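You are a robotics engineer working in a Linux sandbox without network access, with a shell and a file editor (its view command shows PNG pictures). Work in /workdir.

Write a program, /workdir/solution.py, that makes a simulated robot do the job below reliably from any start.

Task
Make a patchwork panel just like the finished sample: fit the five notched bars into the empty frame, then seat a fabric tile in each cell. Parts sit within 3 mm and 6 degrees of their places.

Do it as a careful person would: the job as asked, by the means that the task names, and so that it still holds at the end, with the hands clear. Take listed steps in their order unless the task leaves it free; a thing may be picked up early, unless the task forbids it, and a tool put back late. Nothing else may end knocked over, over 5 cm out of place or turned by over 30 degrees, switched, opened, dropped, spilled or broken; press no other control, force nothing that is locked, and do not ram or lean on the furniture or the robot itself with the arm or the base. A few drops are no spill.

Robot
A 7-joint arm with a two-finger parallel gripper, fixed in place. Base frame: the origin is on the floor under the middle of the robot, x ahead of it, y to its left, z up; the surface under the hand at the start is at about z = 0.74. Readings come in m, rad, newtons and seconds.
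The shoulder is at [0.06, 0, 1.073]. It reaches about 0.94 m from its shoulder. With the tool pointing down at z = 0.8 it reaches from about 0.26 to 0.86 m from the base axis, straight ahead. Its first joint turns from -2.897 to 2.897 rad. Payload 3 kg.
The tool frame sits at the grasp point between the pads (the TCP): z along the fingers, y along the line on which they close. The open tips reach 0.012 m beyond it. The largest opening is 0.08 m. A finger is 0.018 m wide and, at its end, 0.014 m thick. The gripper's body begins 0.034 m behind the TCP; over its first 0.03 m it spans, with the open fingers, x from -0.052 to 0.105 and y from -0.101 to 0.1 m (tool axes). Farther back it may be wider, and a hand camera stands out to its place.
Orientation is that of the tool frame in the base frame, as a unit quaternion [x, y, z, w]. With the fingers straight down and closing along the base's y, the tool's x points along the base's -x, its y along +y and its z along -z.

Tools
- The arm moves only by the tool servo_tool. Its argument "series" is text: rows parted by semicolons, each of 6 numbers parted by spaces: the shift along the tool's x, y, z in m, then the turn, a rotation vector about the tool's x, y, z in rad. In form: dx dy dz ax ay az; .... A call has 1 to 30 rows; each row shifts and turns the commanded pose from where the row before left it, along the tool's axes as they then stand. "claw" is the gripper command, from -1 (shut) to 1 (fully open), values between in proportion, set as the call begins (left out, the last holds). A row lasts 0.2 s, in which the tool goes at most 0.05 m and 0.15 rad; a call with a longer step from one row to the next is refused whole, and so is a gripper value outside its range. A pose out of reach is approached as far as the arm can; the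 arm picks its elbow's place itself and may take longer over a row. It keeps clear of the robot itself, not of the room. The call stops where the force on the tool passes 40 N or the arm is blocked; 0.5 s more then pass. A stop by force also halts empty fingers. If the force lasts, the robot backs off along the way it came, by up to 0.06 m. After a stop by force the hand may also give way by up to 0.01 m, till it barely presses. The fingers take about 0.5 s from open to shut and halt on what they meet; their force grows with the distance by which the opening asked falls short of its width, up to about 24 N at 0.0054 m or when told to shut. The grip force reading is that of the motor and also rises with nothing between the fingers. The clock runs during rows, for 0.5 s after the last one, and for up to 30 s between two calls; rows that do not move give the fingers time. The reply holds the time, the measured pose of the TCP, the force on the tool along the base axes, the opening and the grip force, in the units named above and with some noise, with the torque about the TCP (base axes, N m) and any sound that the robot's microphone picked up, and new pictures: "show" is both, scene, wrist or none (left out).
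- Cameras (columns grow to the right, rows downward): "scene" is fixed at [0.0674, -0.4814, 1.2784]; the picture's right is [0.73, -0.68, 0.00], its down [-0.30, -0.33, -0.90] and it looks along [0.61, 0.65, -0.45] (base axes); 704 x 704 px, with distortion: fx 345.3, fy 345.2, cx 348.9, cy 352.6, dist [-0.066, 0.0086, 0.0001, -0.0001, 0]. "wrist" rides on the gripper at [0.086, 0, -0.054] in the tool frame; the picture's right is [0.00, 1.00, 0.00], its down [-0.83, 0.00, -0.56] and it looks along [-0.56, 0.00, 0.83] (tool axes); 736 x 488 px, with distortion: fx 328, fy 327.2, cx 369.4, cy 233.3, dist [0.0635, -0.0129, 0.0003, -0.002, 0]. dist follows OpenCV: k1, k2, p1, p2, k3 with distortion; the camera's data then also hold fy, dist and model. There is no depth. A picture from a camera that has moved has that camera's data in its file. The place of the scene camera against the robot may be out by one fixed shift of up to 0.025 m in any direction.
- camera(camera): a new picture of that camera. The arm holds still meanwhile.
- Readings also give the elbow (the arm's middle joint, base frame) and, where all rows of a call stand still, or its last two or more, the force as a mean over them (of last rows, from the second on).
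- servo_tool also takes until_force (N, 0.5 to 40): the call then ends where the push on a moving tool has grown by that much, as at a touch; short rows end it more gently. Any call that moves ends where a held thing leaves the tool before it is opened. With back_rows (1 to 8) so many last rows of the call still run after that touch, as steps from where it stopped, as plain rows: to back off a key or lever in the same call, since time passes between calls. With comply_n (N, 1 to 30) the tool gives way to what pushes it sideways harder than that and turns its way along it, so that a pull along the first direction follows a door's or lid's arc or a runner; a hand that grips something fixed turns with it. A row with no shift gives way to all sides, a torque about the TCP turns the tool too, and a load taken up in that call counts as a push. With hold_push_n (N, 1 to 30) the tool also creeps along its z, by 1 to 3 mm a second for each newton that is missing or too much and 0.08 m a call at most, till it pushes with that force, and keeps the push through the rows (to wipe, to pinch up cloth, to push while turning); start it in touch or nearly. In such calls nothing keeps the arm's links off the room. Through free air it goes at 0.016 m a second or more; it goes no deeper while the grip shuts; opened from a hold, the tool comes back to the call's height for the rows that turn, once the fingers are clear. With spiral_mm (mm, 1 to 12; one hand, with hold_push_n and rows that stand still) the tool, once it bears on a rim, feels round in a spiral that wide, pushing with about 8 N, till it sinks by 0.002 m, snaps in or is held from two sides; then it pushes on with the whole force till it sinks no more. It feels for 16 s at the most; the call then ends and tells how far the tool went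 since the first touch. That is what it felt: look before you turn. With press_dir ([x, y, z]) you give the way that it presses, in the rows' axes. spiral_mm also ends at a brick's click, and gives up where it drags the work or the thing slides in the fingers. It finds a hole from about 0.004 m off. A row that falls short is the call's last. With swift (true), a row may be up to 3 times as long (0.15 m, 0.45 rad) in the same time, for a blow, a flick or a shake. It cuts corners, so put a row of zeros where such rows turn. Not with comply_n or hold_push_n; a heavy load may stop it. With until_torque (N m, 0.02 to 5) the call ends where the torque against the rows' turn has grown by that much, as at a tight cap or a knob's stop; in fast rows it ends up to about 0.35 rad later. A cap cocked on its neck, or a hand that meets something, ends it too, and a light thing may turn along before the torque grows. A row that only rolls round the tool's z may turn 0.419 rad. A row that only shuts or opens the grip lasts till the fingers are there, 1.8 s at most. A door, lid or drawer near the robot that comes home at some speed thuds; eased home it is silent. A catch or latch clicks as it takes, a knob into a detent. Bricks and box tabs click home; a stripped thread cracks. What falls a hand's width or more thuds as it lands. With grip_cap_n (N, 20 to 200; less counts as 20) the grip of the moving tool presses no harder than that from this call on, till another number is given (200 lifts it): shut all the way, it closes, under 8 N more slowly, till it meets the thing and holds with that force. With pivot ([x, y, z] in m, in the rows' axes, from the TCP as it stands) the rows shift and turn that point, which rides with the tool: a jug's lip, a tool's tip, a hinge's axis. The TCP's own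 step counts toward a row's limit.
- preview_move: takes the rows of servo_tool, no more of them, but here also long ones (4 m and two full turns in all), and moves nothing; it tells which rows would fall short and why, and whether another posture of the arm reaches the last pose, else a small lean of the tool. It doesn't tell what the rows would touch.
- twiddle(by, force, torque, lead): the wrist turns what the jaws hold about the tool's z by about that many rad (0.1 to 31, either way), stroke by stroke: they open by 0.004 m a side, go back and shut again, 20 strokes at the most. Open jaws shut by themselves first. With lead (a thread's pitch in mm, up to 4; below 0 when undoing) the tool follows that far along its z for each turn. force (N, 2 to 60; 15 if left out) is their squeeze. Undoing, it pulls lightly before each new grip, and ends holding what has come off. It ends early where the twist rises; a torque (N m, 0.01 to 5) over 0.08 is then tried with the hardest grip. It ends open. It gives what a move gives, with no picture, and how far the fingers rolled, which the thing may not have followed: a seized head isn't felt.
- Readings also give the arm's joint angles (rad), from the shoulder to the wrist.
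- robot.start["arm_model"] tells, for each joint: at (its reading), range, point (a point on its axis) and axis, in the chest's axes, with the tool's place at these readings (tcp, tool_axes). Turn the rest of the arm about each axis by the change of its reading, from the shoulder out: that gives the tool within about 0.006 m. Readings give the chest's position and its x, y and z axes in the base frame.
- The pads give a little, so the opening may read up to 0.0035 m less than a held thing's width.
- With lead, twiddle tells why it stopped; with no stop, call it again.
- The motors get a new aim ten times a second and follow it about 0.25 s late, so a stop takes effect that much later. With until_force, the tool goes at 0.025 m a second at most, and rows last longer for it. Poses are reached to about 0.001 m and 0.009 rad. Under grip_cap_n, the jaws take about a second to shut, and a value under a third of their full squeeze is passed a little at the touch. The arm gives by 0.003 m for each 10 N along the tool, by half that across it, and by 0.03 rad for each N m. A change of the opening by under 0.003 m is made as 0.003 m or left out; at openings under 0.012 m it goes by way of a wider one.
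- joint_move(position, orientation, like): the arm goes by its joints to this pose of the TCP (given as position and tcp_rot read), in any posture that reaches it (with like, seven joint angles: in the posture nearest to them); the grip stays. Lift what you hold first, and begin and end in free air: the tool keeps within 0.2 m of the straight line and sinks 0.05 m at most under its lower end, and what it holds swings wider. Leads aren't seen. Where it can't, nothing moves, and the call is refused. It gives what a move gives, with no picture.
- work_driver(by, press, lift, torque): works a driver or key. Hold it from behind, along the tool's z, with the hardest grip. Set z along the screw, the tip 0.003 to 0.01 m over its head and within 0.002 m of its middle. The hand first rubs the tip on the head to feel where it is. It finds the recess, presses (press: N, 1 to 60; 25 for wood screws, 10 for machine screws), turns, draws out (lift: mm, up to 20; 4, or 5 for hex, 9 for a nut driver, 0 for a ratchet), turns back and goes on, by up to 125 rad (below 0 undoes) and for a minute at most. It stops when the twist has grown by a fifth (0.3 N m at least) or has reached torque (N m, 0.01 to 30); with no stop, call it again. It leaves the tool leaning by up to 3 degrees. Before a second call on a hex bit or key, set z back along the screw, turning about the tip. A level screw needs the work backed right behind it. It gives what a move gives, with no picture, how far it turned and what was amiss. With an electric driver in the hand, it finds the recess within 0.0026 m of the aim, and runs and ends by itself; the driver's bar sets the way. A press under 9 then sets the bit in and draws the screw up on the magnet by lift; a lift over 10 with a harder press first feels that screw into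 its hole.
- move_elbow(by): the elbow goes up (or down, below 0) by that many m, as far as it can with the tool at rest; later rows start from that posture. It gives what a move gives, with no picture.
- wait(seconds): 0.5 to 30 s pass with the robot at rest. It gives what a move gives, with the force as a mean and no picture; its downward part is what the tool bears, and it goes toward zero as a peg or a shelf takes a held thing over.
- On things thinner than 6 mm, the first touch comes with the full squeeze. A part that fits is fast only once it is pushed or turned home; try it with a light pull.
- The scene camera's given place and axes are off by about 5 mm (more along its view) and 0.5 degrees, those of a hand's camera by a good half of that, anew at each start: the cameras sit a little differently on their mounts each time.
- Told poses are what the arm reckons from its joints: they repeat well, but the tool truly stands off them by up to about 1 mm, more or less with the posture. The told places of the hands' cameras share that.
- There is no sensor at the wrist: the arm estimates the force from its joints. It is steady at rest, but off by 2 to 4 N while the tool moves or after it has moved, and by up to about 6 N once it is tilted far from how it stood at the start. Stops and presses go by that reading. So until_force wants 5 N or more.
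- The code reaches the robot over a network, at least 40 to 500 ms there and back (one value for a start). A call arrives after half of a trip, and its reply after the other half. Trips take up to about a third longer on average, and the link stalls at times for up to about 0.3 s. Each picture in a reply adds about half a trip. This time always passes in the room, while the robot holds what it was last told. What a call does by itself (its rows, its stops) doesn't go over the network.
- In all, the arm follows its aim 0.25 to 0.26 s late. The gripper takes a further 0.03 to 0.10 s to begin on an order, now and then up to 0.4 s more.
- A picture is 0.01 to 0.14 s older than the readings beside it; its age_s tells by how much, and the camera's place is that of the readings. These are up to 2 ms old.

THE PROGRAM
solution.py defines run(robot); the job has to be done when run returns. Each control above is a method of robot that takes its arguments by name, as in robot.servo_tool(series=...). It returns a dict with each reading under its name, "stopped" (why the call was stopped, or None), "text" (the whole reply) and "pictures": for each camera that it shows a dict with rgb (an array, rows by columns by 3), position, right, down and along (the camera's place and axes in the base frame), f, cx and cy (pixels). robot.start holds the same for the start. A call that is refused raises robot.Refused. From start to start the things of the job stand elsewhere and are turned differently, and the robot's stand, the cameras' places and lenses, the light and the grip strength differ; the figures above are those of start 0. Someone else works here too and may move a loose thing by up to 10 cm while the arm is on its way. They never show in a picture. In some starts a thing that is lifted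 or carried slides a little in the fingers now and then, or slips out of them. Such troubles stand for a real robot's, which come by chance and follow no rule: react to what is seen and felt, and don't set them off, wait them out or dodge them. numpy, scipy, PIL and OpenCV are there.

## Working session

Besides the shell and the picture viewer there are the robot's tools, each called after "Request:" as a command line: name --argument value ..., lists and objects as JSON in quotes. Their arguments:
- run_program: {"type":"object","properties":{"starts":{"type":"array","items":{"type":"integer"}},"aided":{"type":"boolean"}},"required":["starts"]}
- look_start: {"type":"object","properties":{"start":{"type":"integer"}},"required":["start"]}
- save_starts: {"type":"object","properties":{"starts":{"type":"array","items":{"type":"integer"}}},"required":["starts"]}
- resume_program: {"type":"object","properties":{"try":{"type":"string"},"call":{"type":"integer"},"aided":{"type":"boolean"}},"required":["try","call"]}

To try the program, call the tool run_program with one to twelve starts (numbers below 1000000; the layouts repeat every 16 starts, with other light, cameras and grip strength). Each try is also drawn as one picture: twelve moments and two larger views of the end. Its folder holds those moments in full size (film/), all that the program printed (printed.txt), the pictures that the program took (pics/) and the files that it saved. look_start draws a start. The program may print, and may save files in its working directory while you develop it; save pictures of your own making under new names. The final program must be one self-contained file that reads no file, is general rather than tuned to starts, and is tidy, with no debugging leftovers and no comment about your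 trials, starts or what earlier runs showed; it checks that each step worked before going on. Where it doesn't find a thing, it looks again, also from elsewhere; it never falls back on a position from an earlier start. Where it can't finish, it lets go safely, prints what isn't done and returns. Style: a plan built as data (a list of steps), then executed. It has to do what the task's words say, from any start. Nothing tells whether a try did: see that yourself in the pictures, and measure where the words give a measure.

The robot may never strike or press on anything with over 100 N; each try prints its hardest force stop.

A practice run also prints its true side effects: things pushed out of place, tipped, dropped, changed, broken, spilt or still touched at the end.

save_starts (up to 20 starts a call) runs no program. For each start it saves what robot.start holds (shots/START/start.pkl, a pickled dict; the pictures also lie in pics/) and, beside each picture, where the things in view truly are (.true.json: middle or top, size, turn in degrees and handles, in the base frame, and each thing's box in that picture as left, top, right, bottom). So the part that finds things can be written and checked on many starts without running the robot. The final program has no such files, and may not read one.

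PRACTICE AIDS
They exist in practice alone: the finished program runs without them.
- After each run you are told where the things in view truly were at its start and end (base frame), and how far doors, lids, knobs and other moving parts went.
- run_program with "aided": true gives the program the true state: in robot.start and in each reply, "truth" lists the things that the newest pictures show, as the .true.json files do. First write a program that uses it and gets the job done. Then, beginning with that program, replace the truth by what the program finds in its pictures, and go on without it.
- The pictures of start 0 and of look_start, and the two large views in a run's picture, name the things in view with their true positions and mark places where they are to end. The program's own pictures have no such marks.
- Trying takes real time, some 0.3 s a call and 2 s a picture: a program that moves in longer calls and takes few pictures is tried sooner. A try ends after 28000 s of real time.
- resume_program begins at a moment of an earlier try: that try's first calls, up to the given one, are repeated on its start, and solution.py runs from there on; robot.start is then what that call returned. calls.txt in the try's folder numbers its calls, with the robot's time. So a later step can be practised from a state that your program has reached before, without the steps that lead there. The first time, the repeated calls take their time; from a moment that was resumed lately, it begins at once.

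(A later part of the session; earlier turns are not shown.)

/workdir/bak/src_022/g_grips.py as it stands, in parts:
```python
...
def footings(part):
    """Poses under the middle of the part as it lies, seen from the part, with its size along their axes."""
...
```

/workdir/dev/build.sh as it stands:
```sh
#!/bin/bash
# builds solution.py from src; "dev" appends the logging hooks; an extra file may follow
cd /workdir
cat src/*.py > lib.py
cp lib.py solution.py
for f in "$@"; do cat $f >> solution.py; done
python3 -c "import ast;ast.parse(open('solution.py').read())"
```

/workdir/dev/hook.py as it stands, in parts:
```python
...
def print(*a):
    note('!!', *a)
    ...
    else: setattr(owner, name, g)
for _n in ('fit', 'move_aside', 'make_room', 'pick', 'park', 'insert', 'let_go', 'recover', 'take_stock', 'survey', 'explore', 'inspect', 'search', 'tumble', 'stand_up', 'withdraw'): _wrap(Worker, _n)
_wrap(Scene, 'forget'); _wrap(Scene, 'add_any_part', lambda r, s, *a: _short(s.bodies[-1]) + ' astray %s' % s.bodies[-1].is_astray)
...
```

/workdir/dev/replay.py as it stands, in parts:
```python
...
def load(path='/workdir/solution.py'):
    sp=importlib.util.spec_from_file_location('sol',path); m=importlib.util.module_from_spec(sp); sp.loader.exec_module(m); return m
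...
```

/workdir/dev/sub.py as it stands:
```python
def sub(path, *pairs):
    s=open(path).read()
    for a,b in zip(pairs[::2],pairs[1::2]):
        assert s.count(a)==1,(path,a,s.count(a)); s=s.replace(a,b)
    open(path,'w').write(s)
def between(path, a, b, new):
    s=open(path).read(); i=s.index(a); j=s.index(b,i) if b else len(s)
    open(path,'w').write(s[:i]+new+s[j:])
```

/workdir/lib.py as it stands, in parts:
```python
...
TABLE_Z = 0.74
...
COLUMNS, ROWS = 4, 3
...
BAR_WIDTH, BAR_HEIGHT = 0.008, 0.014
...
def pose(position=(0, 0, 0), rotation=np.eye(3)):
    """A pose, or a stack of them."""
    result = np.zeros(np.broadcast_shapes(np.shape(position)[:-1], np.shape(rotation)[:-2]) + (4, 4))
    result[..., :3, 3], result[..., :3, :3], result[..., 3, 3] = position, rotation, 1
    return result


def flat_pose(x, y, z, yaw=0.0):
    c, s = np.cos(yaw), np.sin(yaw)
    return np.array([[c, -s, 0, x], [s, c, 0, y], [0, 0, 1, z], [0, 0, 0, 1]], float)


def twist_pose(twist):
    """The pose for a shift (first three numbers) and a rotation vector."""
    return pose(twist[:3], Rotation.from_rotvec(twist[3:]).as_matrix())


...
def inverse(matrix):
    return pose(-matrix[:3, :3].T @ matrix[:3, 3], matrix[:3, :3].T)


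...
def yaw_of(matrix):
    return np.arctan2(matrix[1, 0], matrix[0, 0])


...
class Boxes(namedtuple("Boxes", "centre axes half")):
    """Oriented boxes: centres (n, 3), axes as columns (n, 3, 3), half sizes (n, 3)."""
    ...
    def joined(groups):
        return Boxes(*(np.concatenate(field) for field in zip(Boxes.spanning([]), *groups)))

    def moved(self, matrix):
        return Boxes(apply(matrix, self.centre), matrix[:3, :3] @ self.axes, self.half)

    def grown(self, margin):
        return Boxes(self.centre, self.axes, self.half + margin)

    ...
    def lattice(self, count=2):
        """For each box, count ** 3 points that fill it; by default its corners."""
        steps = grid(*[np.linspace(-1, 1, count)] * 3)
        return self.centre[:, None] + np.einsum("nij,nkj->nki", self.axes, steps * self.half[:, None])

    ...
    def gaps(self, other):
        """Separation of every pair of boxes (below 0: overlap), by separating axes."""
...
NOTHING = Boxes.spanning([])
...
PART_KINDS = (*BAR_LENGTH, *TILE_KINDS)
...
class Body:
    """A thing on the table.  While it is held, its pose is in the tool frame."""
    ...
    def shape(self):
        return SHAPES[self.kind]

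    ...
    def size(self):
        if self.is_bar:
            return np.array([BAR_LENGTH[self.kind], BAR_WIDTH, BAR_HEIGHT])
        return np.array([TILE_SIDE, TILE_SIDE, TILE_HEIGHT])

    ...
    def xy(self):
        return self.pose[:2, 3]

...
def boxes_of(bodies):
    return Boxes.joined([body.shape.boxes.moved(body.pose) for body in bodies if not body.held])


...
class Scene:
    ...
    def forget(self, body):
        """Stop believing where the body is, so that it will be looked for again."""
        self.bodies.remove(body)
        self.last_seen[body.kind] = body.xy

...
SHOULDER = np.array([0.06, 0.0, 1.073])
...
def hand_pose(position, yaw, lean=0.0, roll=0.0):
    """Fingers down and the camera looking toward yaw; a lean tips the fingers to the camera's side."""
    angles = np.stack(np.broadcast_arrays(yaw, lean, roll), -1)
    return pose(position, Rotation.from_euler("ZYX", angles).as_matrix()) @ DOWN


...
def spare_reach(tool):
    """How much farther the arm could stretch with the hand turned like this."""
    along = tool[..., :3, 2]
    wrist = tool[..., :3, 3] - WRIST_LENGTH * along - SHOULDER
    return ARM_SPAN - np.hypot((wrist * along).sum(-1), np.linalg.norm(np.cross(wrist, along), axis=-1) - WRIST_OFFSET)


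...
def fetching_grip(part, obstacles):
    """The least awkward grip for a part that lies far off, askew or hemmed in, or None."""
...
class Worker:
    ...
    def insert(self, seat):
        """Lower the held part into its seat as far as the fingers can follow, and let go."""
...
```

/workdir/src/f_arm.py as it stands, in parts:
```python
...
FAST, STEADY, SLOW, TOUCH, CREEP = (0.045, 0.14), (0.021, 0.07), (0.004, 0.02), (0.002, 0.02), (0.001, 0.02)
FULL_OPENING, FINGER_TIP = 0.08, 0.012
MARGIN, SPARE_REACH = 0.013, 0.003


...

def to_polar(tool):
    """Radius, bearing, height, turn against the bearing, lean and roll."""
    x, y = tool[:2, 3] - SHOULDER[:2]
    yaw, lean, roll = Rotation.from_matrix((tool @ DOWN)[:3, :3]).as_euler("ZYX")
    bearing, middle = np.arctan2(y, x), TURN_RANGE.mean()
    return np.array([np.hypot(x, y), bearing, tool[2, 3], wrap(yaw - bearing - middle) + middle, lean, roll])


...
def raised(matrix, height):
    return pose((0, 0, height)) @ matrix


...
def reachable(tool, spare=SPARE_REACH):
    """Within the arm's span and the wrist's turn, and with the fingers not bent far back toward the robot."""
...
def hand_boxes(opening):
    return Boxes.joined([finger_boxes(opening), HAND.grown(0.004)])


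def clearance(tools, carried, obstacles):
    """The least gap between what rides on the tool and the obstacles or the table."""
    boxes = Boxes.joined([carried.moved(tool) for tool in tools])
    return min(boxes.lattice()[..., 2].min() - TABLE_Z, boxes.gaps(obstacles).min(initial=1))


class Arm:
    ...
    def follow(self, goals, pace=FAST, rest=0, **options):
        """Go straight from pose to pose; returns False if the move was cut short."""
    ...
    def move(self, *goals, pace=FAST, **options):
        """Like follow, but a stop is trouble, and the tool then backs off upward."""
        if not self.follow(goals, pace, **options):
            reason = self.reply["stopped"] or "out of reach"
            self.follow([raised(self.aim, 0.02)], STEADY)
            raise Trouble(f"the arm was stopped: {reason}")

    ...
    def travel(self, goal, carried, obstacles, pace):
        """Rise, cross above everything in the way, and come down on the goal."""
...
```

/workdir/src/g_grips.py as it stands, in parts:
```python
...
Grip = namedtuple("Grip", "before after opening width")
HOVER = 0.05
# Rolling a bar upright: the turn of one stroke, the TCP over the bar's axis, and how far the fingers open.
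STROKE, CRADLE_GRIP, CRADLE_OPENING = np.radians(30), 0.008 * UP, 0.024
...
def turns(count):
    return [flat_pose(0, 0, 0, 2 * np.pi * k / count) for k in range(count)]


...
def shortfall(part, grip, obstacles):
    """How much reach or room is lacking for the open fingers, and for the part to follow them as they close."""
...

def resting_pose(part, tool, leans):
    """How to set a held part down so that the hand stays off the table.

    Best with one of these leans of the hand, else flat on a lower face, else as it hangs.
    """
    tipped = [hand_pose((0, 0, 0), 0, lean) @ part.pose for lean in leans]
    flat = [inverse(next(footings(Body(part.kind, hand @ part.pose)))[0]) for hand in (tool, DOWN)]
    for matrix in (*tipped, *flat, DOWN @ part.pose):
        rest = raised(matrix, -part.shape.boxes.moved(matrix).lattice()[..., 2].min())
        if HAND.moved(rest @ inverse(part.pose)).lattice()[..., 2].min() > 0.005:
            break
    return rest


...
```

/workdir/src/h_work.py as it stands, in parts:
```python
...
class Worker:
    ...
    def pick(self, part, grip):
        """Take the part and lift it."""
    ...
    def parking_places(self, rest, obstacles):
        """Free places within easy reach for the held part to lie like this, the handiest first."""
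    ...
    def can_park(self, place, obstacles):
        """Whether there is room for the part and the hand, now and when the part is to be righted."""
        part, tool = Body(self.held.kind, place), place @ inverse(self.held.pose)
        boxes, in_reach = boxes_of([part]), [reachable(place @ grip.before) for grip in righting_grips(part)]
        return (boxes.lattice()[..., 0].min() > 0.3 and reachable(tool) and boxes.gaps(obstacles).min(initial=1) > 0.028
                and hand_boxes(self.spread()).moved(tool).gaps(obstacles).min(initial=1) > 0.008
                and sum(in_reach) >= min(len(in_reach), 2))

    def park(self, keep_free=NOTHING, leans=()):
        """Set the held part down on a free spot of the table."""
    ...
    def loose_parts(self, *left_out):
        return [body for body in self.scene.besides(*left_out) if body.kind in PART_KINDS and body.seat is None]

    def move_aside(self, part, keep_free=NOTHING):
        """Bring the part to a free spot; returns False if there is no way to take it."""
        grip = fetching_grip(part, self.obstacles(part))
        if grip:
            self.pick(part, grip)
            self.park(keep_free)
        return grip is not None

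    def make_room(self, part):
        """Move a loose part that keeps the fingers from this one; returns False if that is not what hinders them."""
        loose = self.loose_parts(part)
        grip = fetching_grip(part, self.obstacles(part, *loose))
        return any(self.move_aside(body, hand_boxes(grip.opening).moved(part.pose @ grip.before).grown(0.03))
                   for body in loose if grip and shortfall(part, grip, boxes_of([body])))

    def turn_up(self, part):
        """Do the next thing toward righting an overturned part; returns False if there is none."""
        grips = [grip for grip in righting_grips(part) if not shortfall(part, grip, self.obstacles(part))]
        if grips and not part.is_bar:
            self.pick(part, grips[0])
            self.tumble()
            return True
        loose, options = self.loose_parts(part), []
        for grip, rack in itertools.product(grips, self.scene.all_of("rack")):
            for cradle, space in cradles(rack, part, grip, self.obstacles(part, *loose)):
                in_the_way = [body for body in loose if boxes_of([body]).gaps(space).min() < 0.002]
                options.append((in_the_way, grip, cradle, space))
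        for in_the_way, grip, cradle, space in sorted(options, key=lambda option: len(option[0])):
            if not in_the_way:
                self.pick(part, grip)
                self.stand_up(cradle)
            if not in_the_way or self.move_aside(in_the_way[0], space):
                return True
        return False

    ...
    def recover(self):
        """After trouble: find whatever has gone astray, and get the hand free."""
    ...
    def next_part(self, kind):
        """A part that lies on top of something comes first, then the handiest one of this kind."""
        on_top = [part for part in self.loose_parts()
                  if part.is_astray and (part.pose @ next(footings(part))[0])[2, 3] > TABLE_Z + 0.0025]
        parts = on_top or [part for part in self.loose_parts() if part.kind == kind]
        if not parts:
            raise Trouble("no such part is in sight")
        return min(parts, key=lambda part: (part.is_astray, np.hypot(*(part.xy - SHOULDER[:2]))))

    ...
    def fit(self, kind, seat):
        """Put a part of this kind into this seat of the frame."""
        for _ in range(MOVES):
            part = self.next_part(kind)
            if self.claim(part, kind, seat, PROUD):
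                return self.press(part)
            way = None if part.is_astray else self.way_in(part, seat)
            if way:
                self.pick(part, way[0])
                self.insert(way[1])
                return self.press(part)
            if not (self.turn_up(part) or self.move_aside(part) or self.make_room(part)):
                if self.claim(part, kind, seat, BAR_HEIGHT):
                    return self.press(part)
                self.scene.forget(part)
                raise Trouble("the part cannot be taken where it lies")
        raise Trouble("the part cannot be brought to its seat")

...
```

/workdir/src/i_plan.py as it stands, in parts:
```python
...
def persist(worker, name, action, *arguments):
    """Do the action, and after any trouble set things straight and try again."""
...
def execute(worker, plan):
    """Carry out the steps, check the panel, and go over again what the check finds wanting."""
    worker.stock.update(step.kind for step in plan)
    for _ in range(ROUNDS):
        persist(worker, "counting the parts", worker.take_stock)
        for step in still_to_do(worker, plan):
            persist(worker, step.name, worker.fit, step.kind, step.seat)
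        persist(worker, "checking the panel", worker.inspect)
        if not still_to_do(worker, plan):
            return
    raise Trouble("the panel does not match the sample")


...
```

View /tmp/a.png

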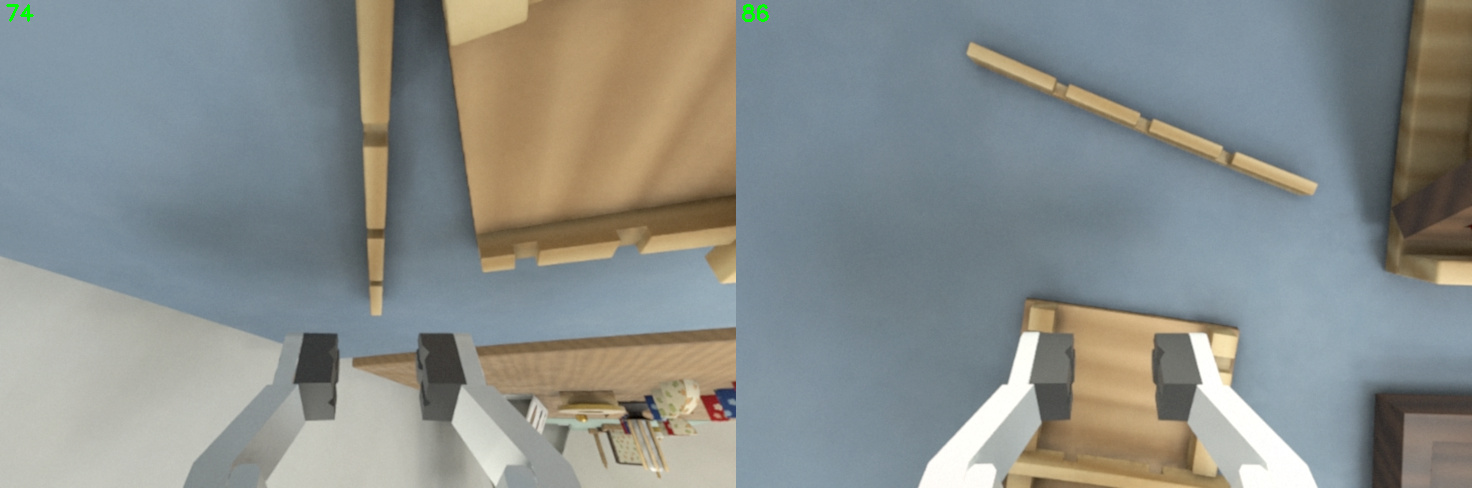

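```bash
cd /workdir && cat > /tmp/rc.py <<'E'
from lib import *
from scipy.optimize import brentq
for z in (0.745,0.754,0.765):
    out=[]
    for lean in range(0,90,10):
        # fingers tipped outward, tip at radius r
        def f(r):
            t=hand_pose((0.06+r,0,z),0,np.radians(-lean))@pose((0,0,-0.012))
            if t[0,2]<0: t=hand_pose((0.06+r,0,z),0,np.radians(lean))@pose((0,0,-0.012))
            return spare_reach(t)-0.001
        out.append('%d:%.3f'%(lean,brentq(f,.6,1.1)))
    print(z,out)
print(hand_pose((0,0,0),0,.3)[:3,:3].round(2))
import time
for yaw in (0,22,45):
    for r in (.88,.9,.92,.94):
        p=Body('red',flat_pose(.06+r,0,TABLE_Z,np.radians(yaw))); t=time.time(); g=fetching_grip(p,NOTHING)
        print('tile',yaw,r,g is not None, '%.0fs'%(time.time()-t))
        if g is None: break
for yaw in (0,30,50,70,90):
    for r in (.86,.88,.9,.92,.94,.96):
        p=Body('long',flat_pose(.06+r,0,TABLE_Z,np.radians(yaw))); t=time.time(); g=fetching_grip(p,NOTHING)
        if g is None: break
    print('long',yaw,'fails at',r,g is None)
E
python3 /tmp/rc.py 2>&1 || PYTHONPATH=. python3 /tmp/rc.py
```

```text
0.745 ['0:0.798', '10:0.832', '20:0.860', '30:0.881', '40:0.893', '50:0.896', '60:0.889', '70:0.874', '80:0.889']
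0.754 ['0:0.799', '10:0.833', '20:0.862', '30:0.883', '40:0.896', '50:0.899', '60:0.893', '70:0.876', '80:0.892']
0.765 ['0:0.801', '10:0.835', '20:0.864', '30:0.886', '40:0.899', '50:0.903', '60:0.897', '70:0.881', '80:0.895']
[[-0.96  0.   -0.3 ]
 [ 0.    1.    0.  ]
 [ 0.3   0.   -0.96]]
tile 0 0.88 True 3s
tile 0 0.9 True 2s
tile 0 0.92 False 9s
tile 22 0.88 True 3s
tile 22 0.9 True 2s
tile 22 0.92 False 8s
tile 45 0.88 True 3s
tile 45 0.9 True 6s
tile 45 0.92 False 8s
long 0 fails at 0.96 False
long 30 fails at 0.96 False
long 50 fails at 0.96 False
long 70 fails at 0.92 True
long 90 fails at 0.9 True
```

```bash
cd /workdir && cat > dev/far.py <<'E'
# far cases: parts moved by 5-10 cm in each layout
import sys; sys.path.insert(0,'/workdir')
from lib import *
import glob,re,pickle
def layouts():
    out={}
    for f in sorted(glob.glob('/workdir/runs/03[12]_*/trace.txt')):
        s=int(f.split('start')[1].split('/')[0]); l=[x for x in open(f) if 'update gone new easel' in x][0]
        out[s%16]=[(k,float(x),float(y),float(z),float(a)) for k,x,y,z,a in re.findall(r'(\S+)\((\S+) (\S+) (\S+) (\S+?)\)',l)]
    return out
def bodies(lay): return [Body(k,flat_pose(x,y,z,np.radians(a))) for k,x,y,z,a in lay]
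def cases(n=24):
    rng=np.random.default_rng(1)
    for s,lay in sorted(layouts().items()):
        B=bodies(lay)
        for i,b in enumerate(B):
            if b.kind not in PART_KINDS: continue
            others=[o for o in B if o is not b and (b.is_bar or not o.is_bar)]; ob=boxes_of(others); k=0
            for t in range(2000):
                a=rng.uniform(0,6.283); d=rng.uniform(.055,.1)
                p=Body(b.kind,flat_pose(b.xy[0]+d*np.cos(a),b.xy[1]+d*np.sin(a),TABLE_Z,yaw_of(b.pose)+rng.uniform(-.2,.2)))
                if boxes_of([p]).gaps(ob).min()<.008: continue
                k+=1; yield s,i,p,boxes_of([o for o in others if o.kind not in PART_KINDS])
                if k==n: break
if __name__=='__main__':
    part=int(sys.argv[1]); res=[]
    for j,(s,i,p,ob) in enumerate(cases(8)):
        if j%2!=part: continue
        r=np.hypot(*(p.xy-SHOULDER[:2])); near=boxes_of([p]).gaps(ob).min()<.06
        ok=True if r<.78 and not (near and p.xy[0]>.75) else (False if r>.92 and not p.is_bar else fetching_grip(p,ob) is not None)
        res.append((s,i,p.kind,p.pose,tuple(ob),r,ok))
    pickle.dump(res,open(f'/tmp/far{part}.pkl','wb'))
E
(OMP_NUM_THREADS=1 python3 dev/far.py 0 & OMP_NUM_THREADS=1 python3 dev/far.py 1; wait) ; python3 - <<'E'
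import pickle,numpy as np
R=pickle.load(open('/tmp/far0.pkl','rb'))+pickle.load(open('/tmp/far1.pkl','rb'))
print(len(R), sum(not r[-1] for r in R))
for s,i,k,m,ob,r,ok in sorted(R,key=lambda r:r[:2]):
    if not ok: print(s,i,k,m[:2,3].round(3),round(np.degrees(np.arctan2(m[1,0],m[0,0]))),round(r,3))
E
```

```text
Still running in the background as job /tmp/bash_jobs.1000/3e4b1c098eae (pid 10958).
```

```bash
ls -la /tmp/far*.pkl; ps aux | grep far.py | head -3
```

```text
-rw-r--r-- 1 agent agent 5148632 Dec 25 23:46 /tmp/far0.pkl
-rw-r--r-- 1 agent agent 5143529 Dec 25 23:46 /tmp/far1.pkl
agent    11184  0.0  0.0   4320  2676 ?        S    23:47   0:00 grep far.py
```

```bash
cat /tmp/bash_jobs.1000/3e4b1c098eae/stdout /tmp/bash_jobs.1000/3e4b1c098eae/stderr
```

```text
2017 79
0 19 blue [ 0.946 -0.113] -23 0.893
1 16 red [ 0.964 -0.225] -18 0.932
2 12 red [ 0.957 -0.158] 16 0.911
2 12 red [ 0.963 -0.153] 2 0.916
2 13 red [0.907 0.36 ] -65 0.92
2 13 red [0.94  0.314] -54 0.934
2 13 red [0.92  0.357] -64 0.931
2 13 red [0.935 0.297] -60 0.924
2 13 red [0.895 0.376] -60 0.916
3 18 blue [ 0.889 -0.384] 12 0.914
4 13 two-colour [ 0.905 -0.397] -153 0.934
4 13 two-colour [ 0.863 -0.48 ] -144 0.935
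4 13 two-colour [ 0.846 -0.517] -153 0.94
4 13 two-colour [ 0.87  -0.504] -150 0.954
4 13 two-colour [ 0.881 -0.468] -146 0.945
5 7 long [0.874 0.415] -69 0.914
5 7 long [0.871 0.457] -73 0.931
5 7 long [0.874 0.48 ] -70 0.945
5 7 long [0.867 0.485] -72 0.941
5 7 long [0.838 0.516] -80 0.933
6 7 long [0.877 0.419] -80 0.918
6 7 long [0.93  0.298] -74 0.92
6 7 long [0.849 0.429] -78 0.899
6 7 long [0.88  0.425] -69 0.923
6 7 long [0.93  0.417] -80 0.965
6 7 long [0.928 0.428] -67 0.968
6 7 long [0.927 0.37 ] -73 0.943
6 7 long [0.945 0.317] -73 0.94
7 7 long [0.905 0.496] -97 0.979
7 7 long [0.894 0.518] -92 0.981
7 7 long [0.884 0.464] -85 0.946
7 7 long [0.899 0.495] -87 0.974
7 7 long [0.888 0.495] -90 0.964
7 19 blue [0.946 0.268] 22 0.926
7 19 blue [0.945 0.29 ] 24 0.931
7 19 blue [0.94  0.221] 21 0.908
8 7 long [0.913 0.293] -82 0.902
8 18 blue [ 0.919 -0.323] -29 0.918
8 18 blue [ 0.958 -0.223] -23 0.925
8 18 blue [ 0.912 -0.185] -33 0.872
8 18 blue [ 0.951 -0.304] -45 0.941
9 3 long [0.926 0.21 ] 93 0.891
9 3 long [0.92  0.251] 94 0.895
9 7 long [0.924 0.304] -77 0.916
9 7 long [0.987 0.224] -90 0.954
9 7 long [0.915 0.334] -79 0.918
9 7 long [0.911 0.338] -96 0.915
9 7 long [0.894 0.306] -77 0.888
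9 7 long [0.952 0.289] -92 0.938
9 7 long [0.907 0.306] -90 0.9
10 3 long [0.91  0.355] 84 0.921
10 3 long [0.952 0.311] 79 0.945
10 3 long [0.941 0.282] 72 0.925
10 3 long [0.928 0.312] 80 0.923
10 3 long [0.951 0.338] 89 0.953
10 3 long [0.921 0.318] 80 0.918
10 3 long [0.913 0.372] 87 0.93
10 3 long [0.911 0.34 ] 81 0.916
10 4 long [0.902 0.308] 81 0.896
10 4 long [0.914 0.321] 82 0.912
10 4 long [0.913 0.299] 82 0.904
10 4 long [0.904 0.297] 78 0.895
10 4 long [0.911 0.257] 69 0.889
10 4 long [0.922 0.31 ] 86 0.916
10 4 long [0.916 0.354] 88 0.927
10 4 long [0.921 0.31 ] 90 0.915
11 16 two-colour [ 0.946 -0.352] 180 0.954
11 16 two-colour [ 0.882 -0.388] -172 0.909
12 9 red [ 0.845 -0.475] -21 0.918
12 10 yellow [ 0.932 -0.295] -35 0.92
12 10 yellow [ 0.943 -0.234] -41 0.913
12 10 yellow [ 0.952 -0.226] -39 0.92
12 10 yellow [ 0.95  -0.252] -47 0.925
14 16 two-colour [ 0.909 -0.364] 78 0.924
14 19 blue [0.977 0.175] -5 0.934
14 19 blue [1.003 0.118] 1 0.95
14 19 blue [0.963 0.078] 7 0.906
14 19 blue [0.952 0.044] 6 0.894
14 19 blue [0.997 0.116] 2 0.945
```

```bash
cd /workdir && python3 - <<'E'
import sys; sys.path.insert(0,'dev')
from sub import *
sub('src/g_grips.py',
'''def resting_pose(part, tool, leans):
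''', '''def stick_grips(bar):
    """Grips at either end of a bar, with the fingers pointing along it, by which it serves as a stick."""
    for turn in turns(2):
        hand = turn @ hand_pose((bar.size[0] / 2 - 0.006, 0, 0.018), 0, np.radians(38))
        yield Grip(hand, hand, BAR_WIDTH + 0.016, BAR_WIDTH)


def raking_stroke(part, stick, obstacles):
    """The tool's first and last pose as a held stick, sloping down over the part, draws it nearer; or None."""
    tip = max((stick.pose @ turn @ pose((stick.size[0] / 2, 0, 0)) for turn in turns(2)), key=lambda end: end[2, 3])
    load = Boxes.joined([hand_boxes(BAR_WIDTH), stick.shape.boxes.moved(stick.pose)])
    (footing, size), boxes, strokes = next(footings(part)), boxes_of([part]), []
    least_gap, hook = boxes.gaps(obstacles).min(initial=0.015) - 0.001, min(size[2] / 2, 0.009)
    for turn, slope in itertools.product(turns(4 if part.is_bar else 8), np.radians([36, 30, 24, 18])):
        facing = part.pose @ footing @ turn
        beyond = boxes.moved(inverse(facing)).lattice()[..., 0].max() + RUN_UP + hook / np.tan(slope)
        start = facing @ twist_pose(np.array([beyond, 0, size[2] - hook, 0, slope, 0])) @ inverse(tip)
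        for pull in np.arange(0, 0.12, 0.005) if reachable(start, 0.006) else []:
            end, shift = pose(-pull * facing[:3, 0]) @ start, pose(min(RUN_UP - pull, 0) * facing[:3, 0])
            if clearance([end], load, obstacles) < 0.003 or boxes.moved(shift).gaps(obstacles).min() < least_gap:
                break
            gain = radius_of(part.pose) - radius_of(shift @ part.pose)
            if gain > 0.012:
                strokes.append((gain + 0.15 * slope, start, end))
    return max(strokes, key=lambda stroke: stroke[0])[1:] if strokes else None


def resting_pose(part, tool, leans):
''',
"HOVER = 0.05\n", "HOVER, RUN_UP = 0.05, 0.008\n")
sub('src/f_arm.py',
'''def to_polar(tool):
''', '''def radius_of(matrix):
    return np.linalg.norm(matrix[:2, 3] - SHOULDER[:2])


def to_polar(tool):
''',
"np.array([np.hypot(x, y), bearing,", "np.array([radius_of(tool), bearing,")
sub('src/h_work.py',
'''    def turn_up(self, part):
''', '''    def rake(self, part):
        """Draw a part that is out of reach nearer with a loose bar; returns False if there is no way to."""
        for bar in [body for body in self.loose_parts(part) if body.is_bar and not body.is_astray]:
            obstacles = self.obstacles(part, bar)
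            for grip in stick_grips(bar):
                stick = Body(bar.kind, inverse(grip.after))
                if not shortfall(bar, grip, self.obstacles(bar)) and raking_stroke(part, stick, obstacles):
                    self.pick(bar, grip)
                    stroke = raking_stroke(part, bar, obstacles)
                    if stroke:
                        self.travel(raised(stroke[0], HOVER))
                        self.scene.forget(part)
                        self.arm.follow(stroke, SLOW, until_force=10)
                        self.arm.move(raised(self.arm.aim, HOVER), pace=STEADY)
                    self.recover()
                    return True
        return False

    def fetch(self, part):
        """Do the next thing toward getting the part to a handy spot; returns False if there is none."""
        return self.move_aside(part) or self.make_room(part) or self.rake(part)

    def gather(self):
        """Bring in the tiles that the upright hand cannot reach, while there are still bars to rake with."""
        for _ in range(COLUMNS * ROWS):
            far = [part for part in self.loose_parts() if not part.is_bar and radius_of(part.pose) > UPRIGHT_REACH]
            if not any(map(self.fetch, far)):
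                break

    def turn_up(self, part):
''',
"self.turn_up(part) or self.move_aside(part) or self.make_room(part))", "self.turn_up(part) or self.fetch(part))",
"(part.is_astray, np.hypot(*(part.xy - SHOULDER[:2])))", "(part.is_astray, radius_of(part.pose))")
sub('src/f_arm.py', "MARGIN, SPARE_REACH = 0.013, 0.003\n", "MARGIN, SPARE_REACH, UPRIGHT_REACH = 0.013, 0.003, 0.796\n")
sub('src/i_plan.py',
'''        persist(worker, "counting the parts", worker.take_stock)
''', '''        persist(worker, "counting the parts", worker.take_stock)
        persist(worker, "gathering far tiles", worker.gather)
''')
sub('dev/hook.py', "'make_room', 'pick'", "'make_room', 'rake', 'gather', 'pick'")
E
dev/build.sh dev/hook.py; awk 'length>120 {print FILENAME":"FNR": "$0}' src/*.py
cat > /tmp/rk.py <<'E'
import sys; sys.path.insert(0,'/workdir/dev')
from far import *
R=pickle.load(open('/tmp/far0.pkl','rb'))+pickle.load(open('/tmp/far1.pkl','rb')); LAY=layouts()
part=int(sys.argv[1])
for j,(s,i,k,m,ob,r,ok) in enumerate(sorted([r for r in R if not r[-1]],key=lambda r:r[:2])):
    if j%2!=part: continue
    B=bodies(LAY[s]); p=B[i]; p.pose=m; got=None
    if k=='long':
        o=[b for b in B if b.kind=='long' and b is not p]
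        if o and radius_of(o[0].pose)<radius_of(flat_pose(*LAY[s][i][1:4])): B.remove(o[0])
    for bar in [b for b in B if b.is_bar and b is not p]:
        obs=boxes_of([b for b in B if b not in(p,bar)])
        for g in stick_grips(bar):
            if not got and not shortfall(bar,g,boxes_of([b for b in B if b is not bar])):
                st=raking_stroke(p,Body(bar.kind,inverse(g.after)),obs)
                if st: got=bar,st
    if not got: print(s,i,k,m[:2,3].round(3),round(r,3),'NO STROKE'); continue
    bar,st=got; d=st[1][:3,3]-st[0][:3,3]; L=np.linalg.norm(d); p.pose=pose(d*(L-RUN_UP)/L)@m
    g=fetching_grip(p,boxes_of([b for b in B if b.kind not in PART_KINDS]))
    print(s,k,round(r,3),'>',round(radius_of(p.pose),3),bar.kind,'slope %.0f'%(38-np.degrees(to_polar(st[0])[4])),'' if g else 'NO GRIP')
E
(OMP_NUM_THREADS=1 python3 /tmp/rk.py 0 >/tmp/r0 & OMP_NUM_THREADS=1 python3 /tmp/rk.py 1 >/tmp/r1; wait); cat /tmp/r0 /tmp/r1 | sort -n | paste - - | cut -c1-130
```

```text
0 19 blue [ 0.946 -0.113] 0.893 NO STROKE	1 red 0.932 > 0.825 short slope 24 
2 red 0.911 > 0.811 long slope 36 	2 red 0.916 > 0.812 long slope 36 
2 red 0.916 > 0.879 long slope 36 	2 red 0.92 > 0.848 long slope 36 
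2 red 0.924 > 0.839 long slope 36 	2 red 0.931 > 0.849 long slope 36 
2 red 0.934 > 0.846 long slope 30 	3 blue 0.914 > 0.813 short slope 24 
4 13 two-colour [ 0.846 -0.517] 0.94 NO STROKE	4 13 two-colour [ 0.863 -0.48 ] 0.935 NO STROKE
4 13 two-colour [ 0.87  -0.504] 0.954 NO STROKE	4 13 two-colour [ 0.881 -0.468] 0.945 NO STROKE
4 13 two-colour [ 0.905 -0.397] 0.934 NO STROKE	5 7 long [0.838 0.516] 0.933 NO STROKE
5 7 long [0.867 0.485] 0.941 NO STROKE	5 7 long [0.871 0.457] 0.931 NO STROKE
5 7 long [0.874 0.415] 0.914 NO STROKE	5 7 long [0.874 0.48 ] 0.945 NO STROKE
6 7 long [0.849 0.429] 0.899 NO STROKE	6 7 long [0.877 0.419] 0.918 NO STROKE
6 7 long [0.88  0.425] 0.923 NO STROKE	6 7 long [0.927 0.37 ] 0.943 NO STROKE
6 7 long [0.928 0.428] 0.968 NO STROKE	6 7 long [0.93  0.298] 0.92 NO STROKE
6 7 long [0.93  0.417] 0.965 NO STROKE	6 7 long [0.945 0.317] 0.94 NO STROKE
7 19 blue [0.94  0.221] 0.908 NO STROKE	7 19 blue [0.945 0.29 ] 0.931 NO STROKE
7 19 blue [0.946 0.268] 0.926 NO STROKE	7 7 long [0.884 0.464] 0.946 NO STROKE
7 7 long [0.888 0.495] 0.964 NO STROKE	7 7 long [0.894 0.518] 0.981 NO STROKE
7 7 long [0.899 0.495] 0.974 NO STROKE	7 7 long [0.905 0.496] 0.979 NO STROKE
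8 18 blue [ 0.912 -0.185] 0.872 NO STROKE	8 18 blue [ 0.951 -0.304] 0.941 NO STROKE
8 blue 0.918 > 0.812 short slope 30 	8 blue 0.925 > 0.824 long slope 36 
8 long 0.902 > 0.797 short slope 36 	9 3 long [0.92  0.251] 0.895 NO STROKE
9 3 long [0.926 0.21 ] 0.891 NO STROKE	9 7 long [0.894 0.306] 0.888 NO STROKE
9 long 0.9 > 0.88 short slope 36 	9 long 0.915 > 0.896 short slope 30 NO GRIP
9 long 0.916 > 0.874 short slope 30 NO GRIP	9 long 0.918 > 0.877 short slope 30 NO GRIP
9 long 0.938 > 0.875 short slope 24 	9 long 0.954 > 0.855 short slope 24 
10 3 long [0.91  0.355] 0.921 NO STROKE	10 3 long [0.911 0.34 ] 0.916 NO STROKE
10 3 long [0.913 0.372] 0.93 NO STROKE	10 3 long [0.921 0.318] 0.918 NO STROKE
10 3 long [0.928 0.312] 0.923 NO STROKE	10 3 long [0.941 0.282] 0.925 NO STROKE
10 3 long [0.951 0.338] 0.953 NO STROKE	10 3 long [0.952 0.311] 0.945 NO STROKE
10 4 long [0.902 0.308] 0.896 NO STROKE	10 4 long [0.904 0.297] 0.895 NO STROKE
10 4 long [0.911 0.257] 0.889 NO STROKE	10 4 long [0.913 0.299] 0.904 NO STROKE
10 4 long [0.914 0.321] 0.912 NO STROKE	10 4 long [0.916 0.354] 0.927 NO STROKE
10 4 long [0.921 0.31 ] 0.915 NO STROKE	10 4 long [0.922 0.31 ] 0.916 NO STROKE
11 two-colour 0.909 > 0.805 long slope 36 	11 two-colour 0.954 > 0.857 long slope 24 
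12 red 0.918 > 0.812 short slope 30 	12 yellow 0.913 > 0.818 short slope 24 
12 yellow 0.92 > 0.818 short slope 24 	12 yellow 0.92 > 0.824 short slope 24 
12 yellow 0.925 > 0.821 short slope 24 	14 blue 0.894 > 0.817 short slope 24 
14 blue 0.906 > 0.809 short slope 30 	14 blue 0.934 > 0.832 short slope 24 
14 blue 0.945 > 0.838 short slope 24 	14 blue 0.95 > 0.844 short slope 18 
14 two-colour 0.924 > 0.819 short slope 24 	
```

```bash
cd /workdir && cat > /tmp/rk2.py <<'E'
import sys; sys.path.insert(0,'/workdir/dev')
from far import *
LAY=layouts()
for s in range(16):
    B=bodies(LAY[s]); out=[]
    for bar in [b for b in B if b.is_bar]:
        o=[]
        for g in stick_grips(bar):
            t=bar.pose@g.before
            sf=shortfall(bar,g,boxes_of([b for b in B if b is not bar]))
            who=[b.kind for b in B if b is not bar and shortfall(bar,g,boxes_of([b]))>shortfall(bar,g,NOTHING)]
            o.append('ok' if not sf else 'R(%.0f,%.0f)'%(1000*spare_reach(t),np.degrees(to_polar(t)[3])) if not reachable(t) else '%.0f:'%(1000*sf)+','.join(w[:3] for w in who))
        out.append(bar.kind[0]+'/'.join(o))
    print(s,' '.join(out))
E
python3 /tmp/rk2.py
```

```text
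0 sR(218,-121)/R(-22,47) sR(182,-119)/R(-49,49) sR(145,-118)/R(-75,51) lR(117,-114)/R(-124,52) lR(-186,-16)/ok
1 sR(277,-115)/ok sR(240,-113)/ok sR(202,-112)/ok lR(169,-108)/R(-37,55) lR(-263,7)/19:rac,sho,lon
2 sR(-154,47)/R(99,-124) sR(-131,44)/R(136,-127) sR(-105,43)/R(167,-128) lR(-73,-23)/ok lR(-148,-51)/ok
3 sR(246,-114)/ok sR(210,-112)/ok sR(167,-110)/R(-11,58) lR(95,-106)/R(-89,59) l13:fra/R(-98,68)
4 lR(-156,52)/R(82,-114) sR(-79,50)/R(148,-119) sR(-54,48)/R(183,-121) sR(-27,46)/R(219,-122) lR(-274,36)/R(73,226)
5 lR(-148,30)/R(221,221) sR(-107,29)/R(226,216) sR(-92,26)/R(250,213) sR(-77,23)/R(272,210) lR(-28,-102)/R(-179,64)
6 lR(-173,43)/R(130,-125) sR(-126,42)/R(150,-129) sR(-104,40)/R(182,-131) sR(-83,38)/R(212,-133) lR(-80,-91)/R(-149,74)
7 lR(-198,27)/R(191,215) sR(-157,25)/R(192,211) sR(-143,23)/R(213,208) sR(-130,20)/R(231,205) lR(-0,-115)/R(-238,53)
8 sok/ok sok/ok sok/ok lok/ok l63:eas,lon/R(-121,64)
9 lR(-126,61)/ok sR(-46,60)/R(121,-108) sR(-15,58)/R(160,-110) sok/R(198,-111) lR(-54,-97)/R(-169,69)
10 lR(-217,52)/R(26,-115) lR(-185,52)/R(59,-115) sR(-136,52)/R(87,-118) sR(-109,50)/R(124,-120) sR(-83,48)/R(159,-122)
11 sR(212,-118)/R(-10,50) sR(172,-115)/R(-34,53) sR(135,-113)/R(-62,55) l12:sho/ok lR(-296,27)/R(96,214)
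12 sR(212,-106)/ok sok/ok sok/R(-7,63) lok/R(-55,63) l16:eas/R(-87,64)
13 sR(239,-108)/ok sR(201,-107)/ok sR(162,-106)/ok lok/R(-41,61) lok/R(-72,62)
14 sok/ok sok/ok sok/ok lok/ok lok/R(-10,66)
15 sR(-230,36)/R(80,223) sR(-208,35)/R(107,222) sR(-191,32)/R(137,219) l7:red/ok lR(-108,32)/R(246,223)
```

```bash
cd /workdir && python3 - <<'E'
import sys; sys.path.insert(0,'dev')
from sub import *
between('src/h_work.py', "    def rake(self, part):", "    def fetch(self, part):", '''    def draw_in(self, part, bar):
        """Draw the part toward the robot with the held bar, and put the bar down again."""
        stroke = raking_stroke(part, bar, self.obstacles(part))
        if stroke:
            self.travel(raised(stroke[0], HOVER))
            self.scene.forget(part)
            self.arm.follow(stroke, SLOW, until_force=10)
            self.arm.move(raised(self.arm.aim, HOVER), pace=STEADY)
        self.recover()

    def rake(self, part):
        """Do the next thing toward raking in a part that is out of reach; returns False if there is none."""
        bars = [bar for bar in self.loose_parts(part) if bar.is_bar and not bar.is_astray
                and raking_stroke(part, Body(bar.kind, inverse(next(stick_grips(bar)).after)), self.obstacles(part, bar))]
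        for bar in bars:
            for grip in stick_grips(bar):
                if not shortfall(bar, grip, self.obstacles(bar)):
                    self.pick(bar, grip)
                    self.draw_in(part, bar)
                    return True
        return any(self.move_aside(bar, next_grips=stick_grips) for bar in sorted(bars, key=lambda bar: radius_of(bar.pose)))

''')
E
sed -n '/def parking_places/,/def stand_up/p' src/h_work.py
```

```text
    def parking_places(self, rest, obstacles):
        """Free places within easy reach for the held part to lie like this, the handiest first."""
        part = self.held
        heading = yaw_of(self.arm.aim @ part.pose @ inverse(rest))
        places = [flat_pose(x, y, TABLE_Z, heading + turn) @ rest
                  for x, y, turn in PARKING_SPOTS if 0.36 < np.hypot(x - SHOULDER[0], y) < 0.72]
        for place in sorted(places, key=lambda place: self.effort(place @ inverse(part.pose))):
            if self.can_park(place, obstacles):
                yield place

    def can_park(self, place, obstacles):
        """Whether there is room for the part and the hand, now and when the part is to be righted."""
        part, tool = Body(self.held.kind, place), place @ inverse(self.held.pose)
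        boxes, in_reach = boxes_of([part]), [reachable(place @ grip.before) for grip in righting_grips(part)]
        return (boxes.lattice()[..., 0].min() > 0.3 and reachable(tool) and boxes.gaps(obstacles).min(initial=1) > 0.028
                and hand_boxes(self.spread()).moved(tool).gaps(obstacles).min(initial=1) > 0.008
                and sum(in_reach) >= min(len(in_reach), 2))

    def park(self, keep_free=NOTHING, leans=()):
        """Set the held part down on a free spot of the table."""
        part, arm = self.held, self.arm
        rest = resting_pose(part, arm.aim, leans)
        for _ in range(3):
            place = next(self.parking_places(rest, Boxes.joined([self.obstacles(), keep_free])), None)
            if place is None:
                break
            self.travel(raised(place @ inverse(part.pose), HOVER))
            self.scene.update([self.picture()])
            if self.can_park(place, self.obstacles()):
                tool = place @ inverse(part.pose)
                arm.move(raised(tool, 0.015 if self.held_is_sure else 0.035), pace=STEADY)
                arm.lower(tool[2, 3] - 0.0015, 6, CREEP)
                self.let_go(self.spread()).pose = place
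                if part.is_astray or not self.held_is_sure:
                    self.scene.forget(part)
                    self.take_stock()
                return
        raise Trouble("there is no free spot for the part")

    def tumble(self):
        """Tip the held tile over as far as the hand can lean, and set it down to fall on its next face."""
        self.park(leans=np.radians(range(66, 30, -2)))

    def stand_up(self, cradle):
```

```bash
cd /workdir && python3 - <<'E'
import sys; sys.path.insert(0,'dev')
from sub import *
sub('src/h_work.py',
'''    def parking_places(self, rest, obstacles):
        """Free places within easy reach for the held part to lie like this, the handiest first."""
''', '''    def parking_places(self, rest, obstacles, next_grips):
        """Free places within easy reach for the held part to lie like this, the handiest first."""
''',
'''            if self.can_park(place, obstacles):
                yield place
''', '''            lacking = (shortfall(Body(part.kind, place), grip, obstacles.grown(0.005)) for grip in next_grips)
            if self.can_park(place, obstacles) and not min(lacking, default=0):
                yield place
''',
'''    def park(self, keep_free=NOTHING, leans=()):
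        """Set the held part down on a free spot of the table."""
''', '''    def park(self, keep_free=NOTHING, leans=(), next_grips=()):
        """Set the held part down on a free spot of the table, where one of the next grips can take it."""
''',
"Boxes.joined([self.obstacles(), keep_free])), None)", "Boxes.joined([self.obstacles(), keep_free]), next_grips), None)",
"def move_aside(self, part, keep_free=NOTHING):", "def move_aside(self, part, keep_free=NOTHING, next_grips=()):",
"self.park(keep_free)", "self.park(keep_free, next_grips=next_grips)",
'''        bars = [bar for bar in self.loose_parts(part) if bar.is_bar and not bar.is_astray
                and raking_stroke(part, Body(bar.kind, inverse(next(stick_grips(bar)).after)), self.obstacles(part, bar))]
''', '''        def would_do(bar):
            return raking_stroke(part, Body(bar.kind, inverse(stick_grips(bar)[0].after)), self.obstacles(part, bar))

        bars = [bar for bar in self.loose_parts(part) if bar.is_bar and not bar.is_astray and would_do(bar)]
        bars.sort(key=lambda bar: radius_of(bar.pose))
''',
'''any(self.move_aside(bar, next_grips=stick_grips) for bar in sorted(bars, key=lambda bar: radius_of(bar.pose)))''',
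'''any(self.move_aside(bar, next_grips=stick_grips(bar)) for bar in bars)''')
sub('src/g_grips.py',
'''    for turn in turns(2):
        hand = turn @ hand_pose((bar.size[0] / 2 - 0.006, 0, 0.018), 0, np.radians(38))
        yield Grip(hand, hand, BAR_WIDTH + 0.016, BAR_WIDTH)
''', '''    hands = [turn @ hand_pose((bar.size[0] / 2 - 0.006, 0, 0.018), 0, np.radians(38)) for turn in turns(2)]
    return [Grip(hand, hand, BAR_WIDTH + 0.016, BAR_WIDTH) for hand in hands]
''')
E
dev/build.sh dev/hook.py; awk 'length>120 {print FILENAME":"FNR": "$0}' src/*.py
sed -i 's/if not got and not shortfall(bar,g,boxes_of(\[b for b in B if b is not bar\])):/if not got:/' /tmp/rk.py
(OMP_NUM_THREADS=1 python3 /tmp/rk.py 0 >/tmp/r0 & OMP_NUM_THREADS=1 python3 /tmp/rk.py 1 >/tmp/r1; wait); cat /tmp/r0 /tmp/r1 | sort -n | grep NO | paste - - | cut -c1-130; cat /tmp/r0 /tmp/r1 | grep -o 'slope ..' | sort | uniq -c
```

```text
0 19 blue [ 0.946 -0.113] 0.893 NO STROKE	6 7 long [0.849 0.429] 0.899 NO STROKE
6 long 0.923 > 0.901 short slope 30 NO GRIP	6 long 0.94 > 0.878 short slope 30 NO GRIP
6 long 0.943 > 0.891 short slope 30 NO GRIP	6 long 0.968 > 0.901 short slope 24 NO GRIP
7 7 long [0.888 0.495] 0.964 NO STROKE	7 7 long [0.894 0.518] 0.981 NO STROKE
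7 7 long [0.899 0.495] 0.974 NO STROKE	7 7 long [0.905 0.496] 0.979 NO STROKE
8 18 blue [ 0.912 -0.185] 0.872 NO STROKE	8 18 blue [ 0.951 -0.304] 0.941 NO STROKE
9 7 long [0.894 0.306] 0.888 NO STROKE	9 long 0.915 > 0.896 short slope 30 NO GRIP
9 long 0.916 > 0.874 short slope 30 NO GRIP	9 long 0.918 > 0.877 short slope 30 NO GRIP
10 3 long [0.91  0.355] 0.921 NO STROKE	10 3 long [0.911 0.34 ] 0.916 NO STROKE
10 3 long [0.913 0.372] 0.93 NO STROKE	10 3 long [0.921 0.318] 0.918 NO STROKE
10 4 long [0.902 0.308] 0.896 NO STROKE	10 4 long [0.904 0.297] 0.895 NO STROKE
10 4 long [0.911 0.257] 0.889 NO STROKE	10 4 long [0.913 0.299] 0.904 NO STROKE
10 4 long [0.914 0.321] 0.912 NO STROKE	10 4 long [0.916 0.354] 0.927 NO STROKE
10 4 long [0.921 0.31 ] 0.915 NO STROKE	10 4 long [0.922 0.31 ] 0.916 NO STROKE
10 long 0.923 > 0.908 short slope 30 NO GRIP	10 long 0.925 > 0.903 short slope 24 NO GRIP
10 long 0.945 > 0.908 short slope 18 NO GRIP	10 long 0.953 > 0.923 short slope 24 NO GRIP
      3 slope 18
     24 slope 24
     23 slope 30
      8 slope 36
```

```bash
cd /workdir && cat > /tmp/top.py <<'E'
import sys; sys.path.insert(0,'/workdir/dev')
from far import *
R=pickle.load(open('/tmp/far0.pkl','rb'))+pickle.load(open('/tmp/far1.pkl','rb')); LAY=layouts(); ims=[]
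for s in (6,7,9,10,0,8):
    im=np.full((500,500,3),255,'u1'); P=lambda p:np.int32(np.c_[(0.62-p[:,1])*800 if s not in(0,8) else (0.2-p[:,1])*800,(1.1-p[:,0])*800])
    def draw(b,c):
        for pts in boxes_of([b]).lattice(): cv2.polylines(im,[cv2.convexHull(P(pts))],True,c,1)
    for b in bodies(LAY[s]): draw(b,(120,120,120))
    for r in R:
        if r[0]==s and not r[-1]: draw(Body(r[2],r[3]),(255,0,0))
    a=np.linspace(-1,1,60)
    for rr in(.8,.9): cv2.polylines(im,[P(np.c_[.06+rr*np.cos(a),rr*np.sin(a)])],False,(0,160,0),1)
    cv2.putText(im,str(s),(5,20),0,.7,(0,0,0),2); ims.append(im)
cv2.imwrite('/tmp/a.png',np.vstack([np.hstack(ims[:3]),np.hstack(ims[3:])])[...,::-1])
E
python3 /tmp/top.py
```

```text
(no output)
```

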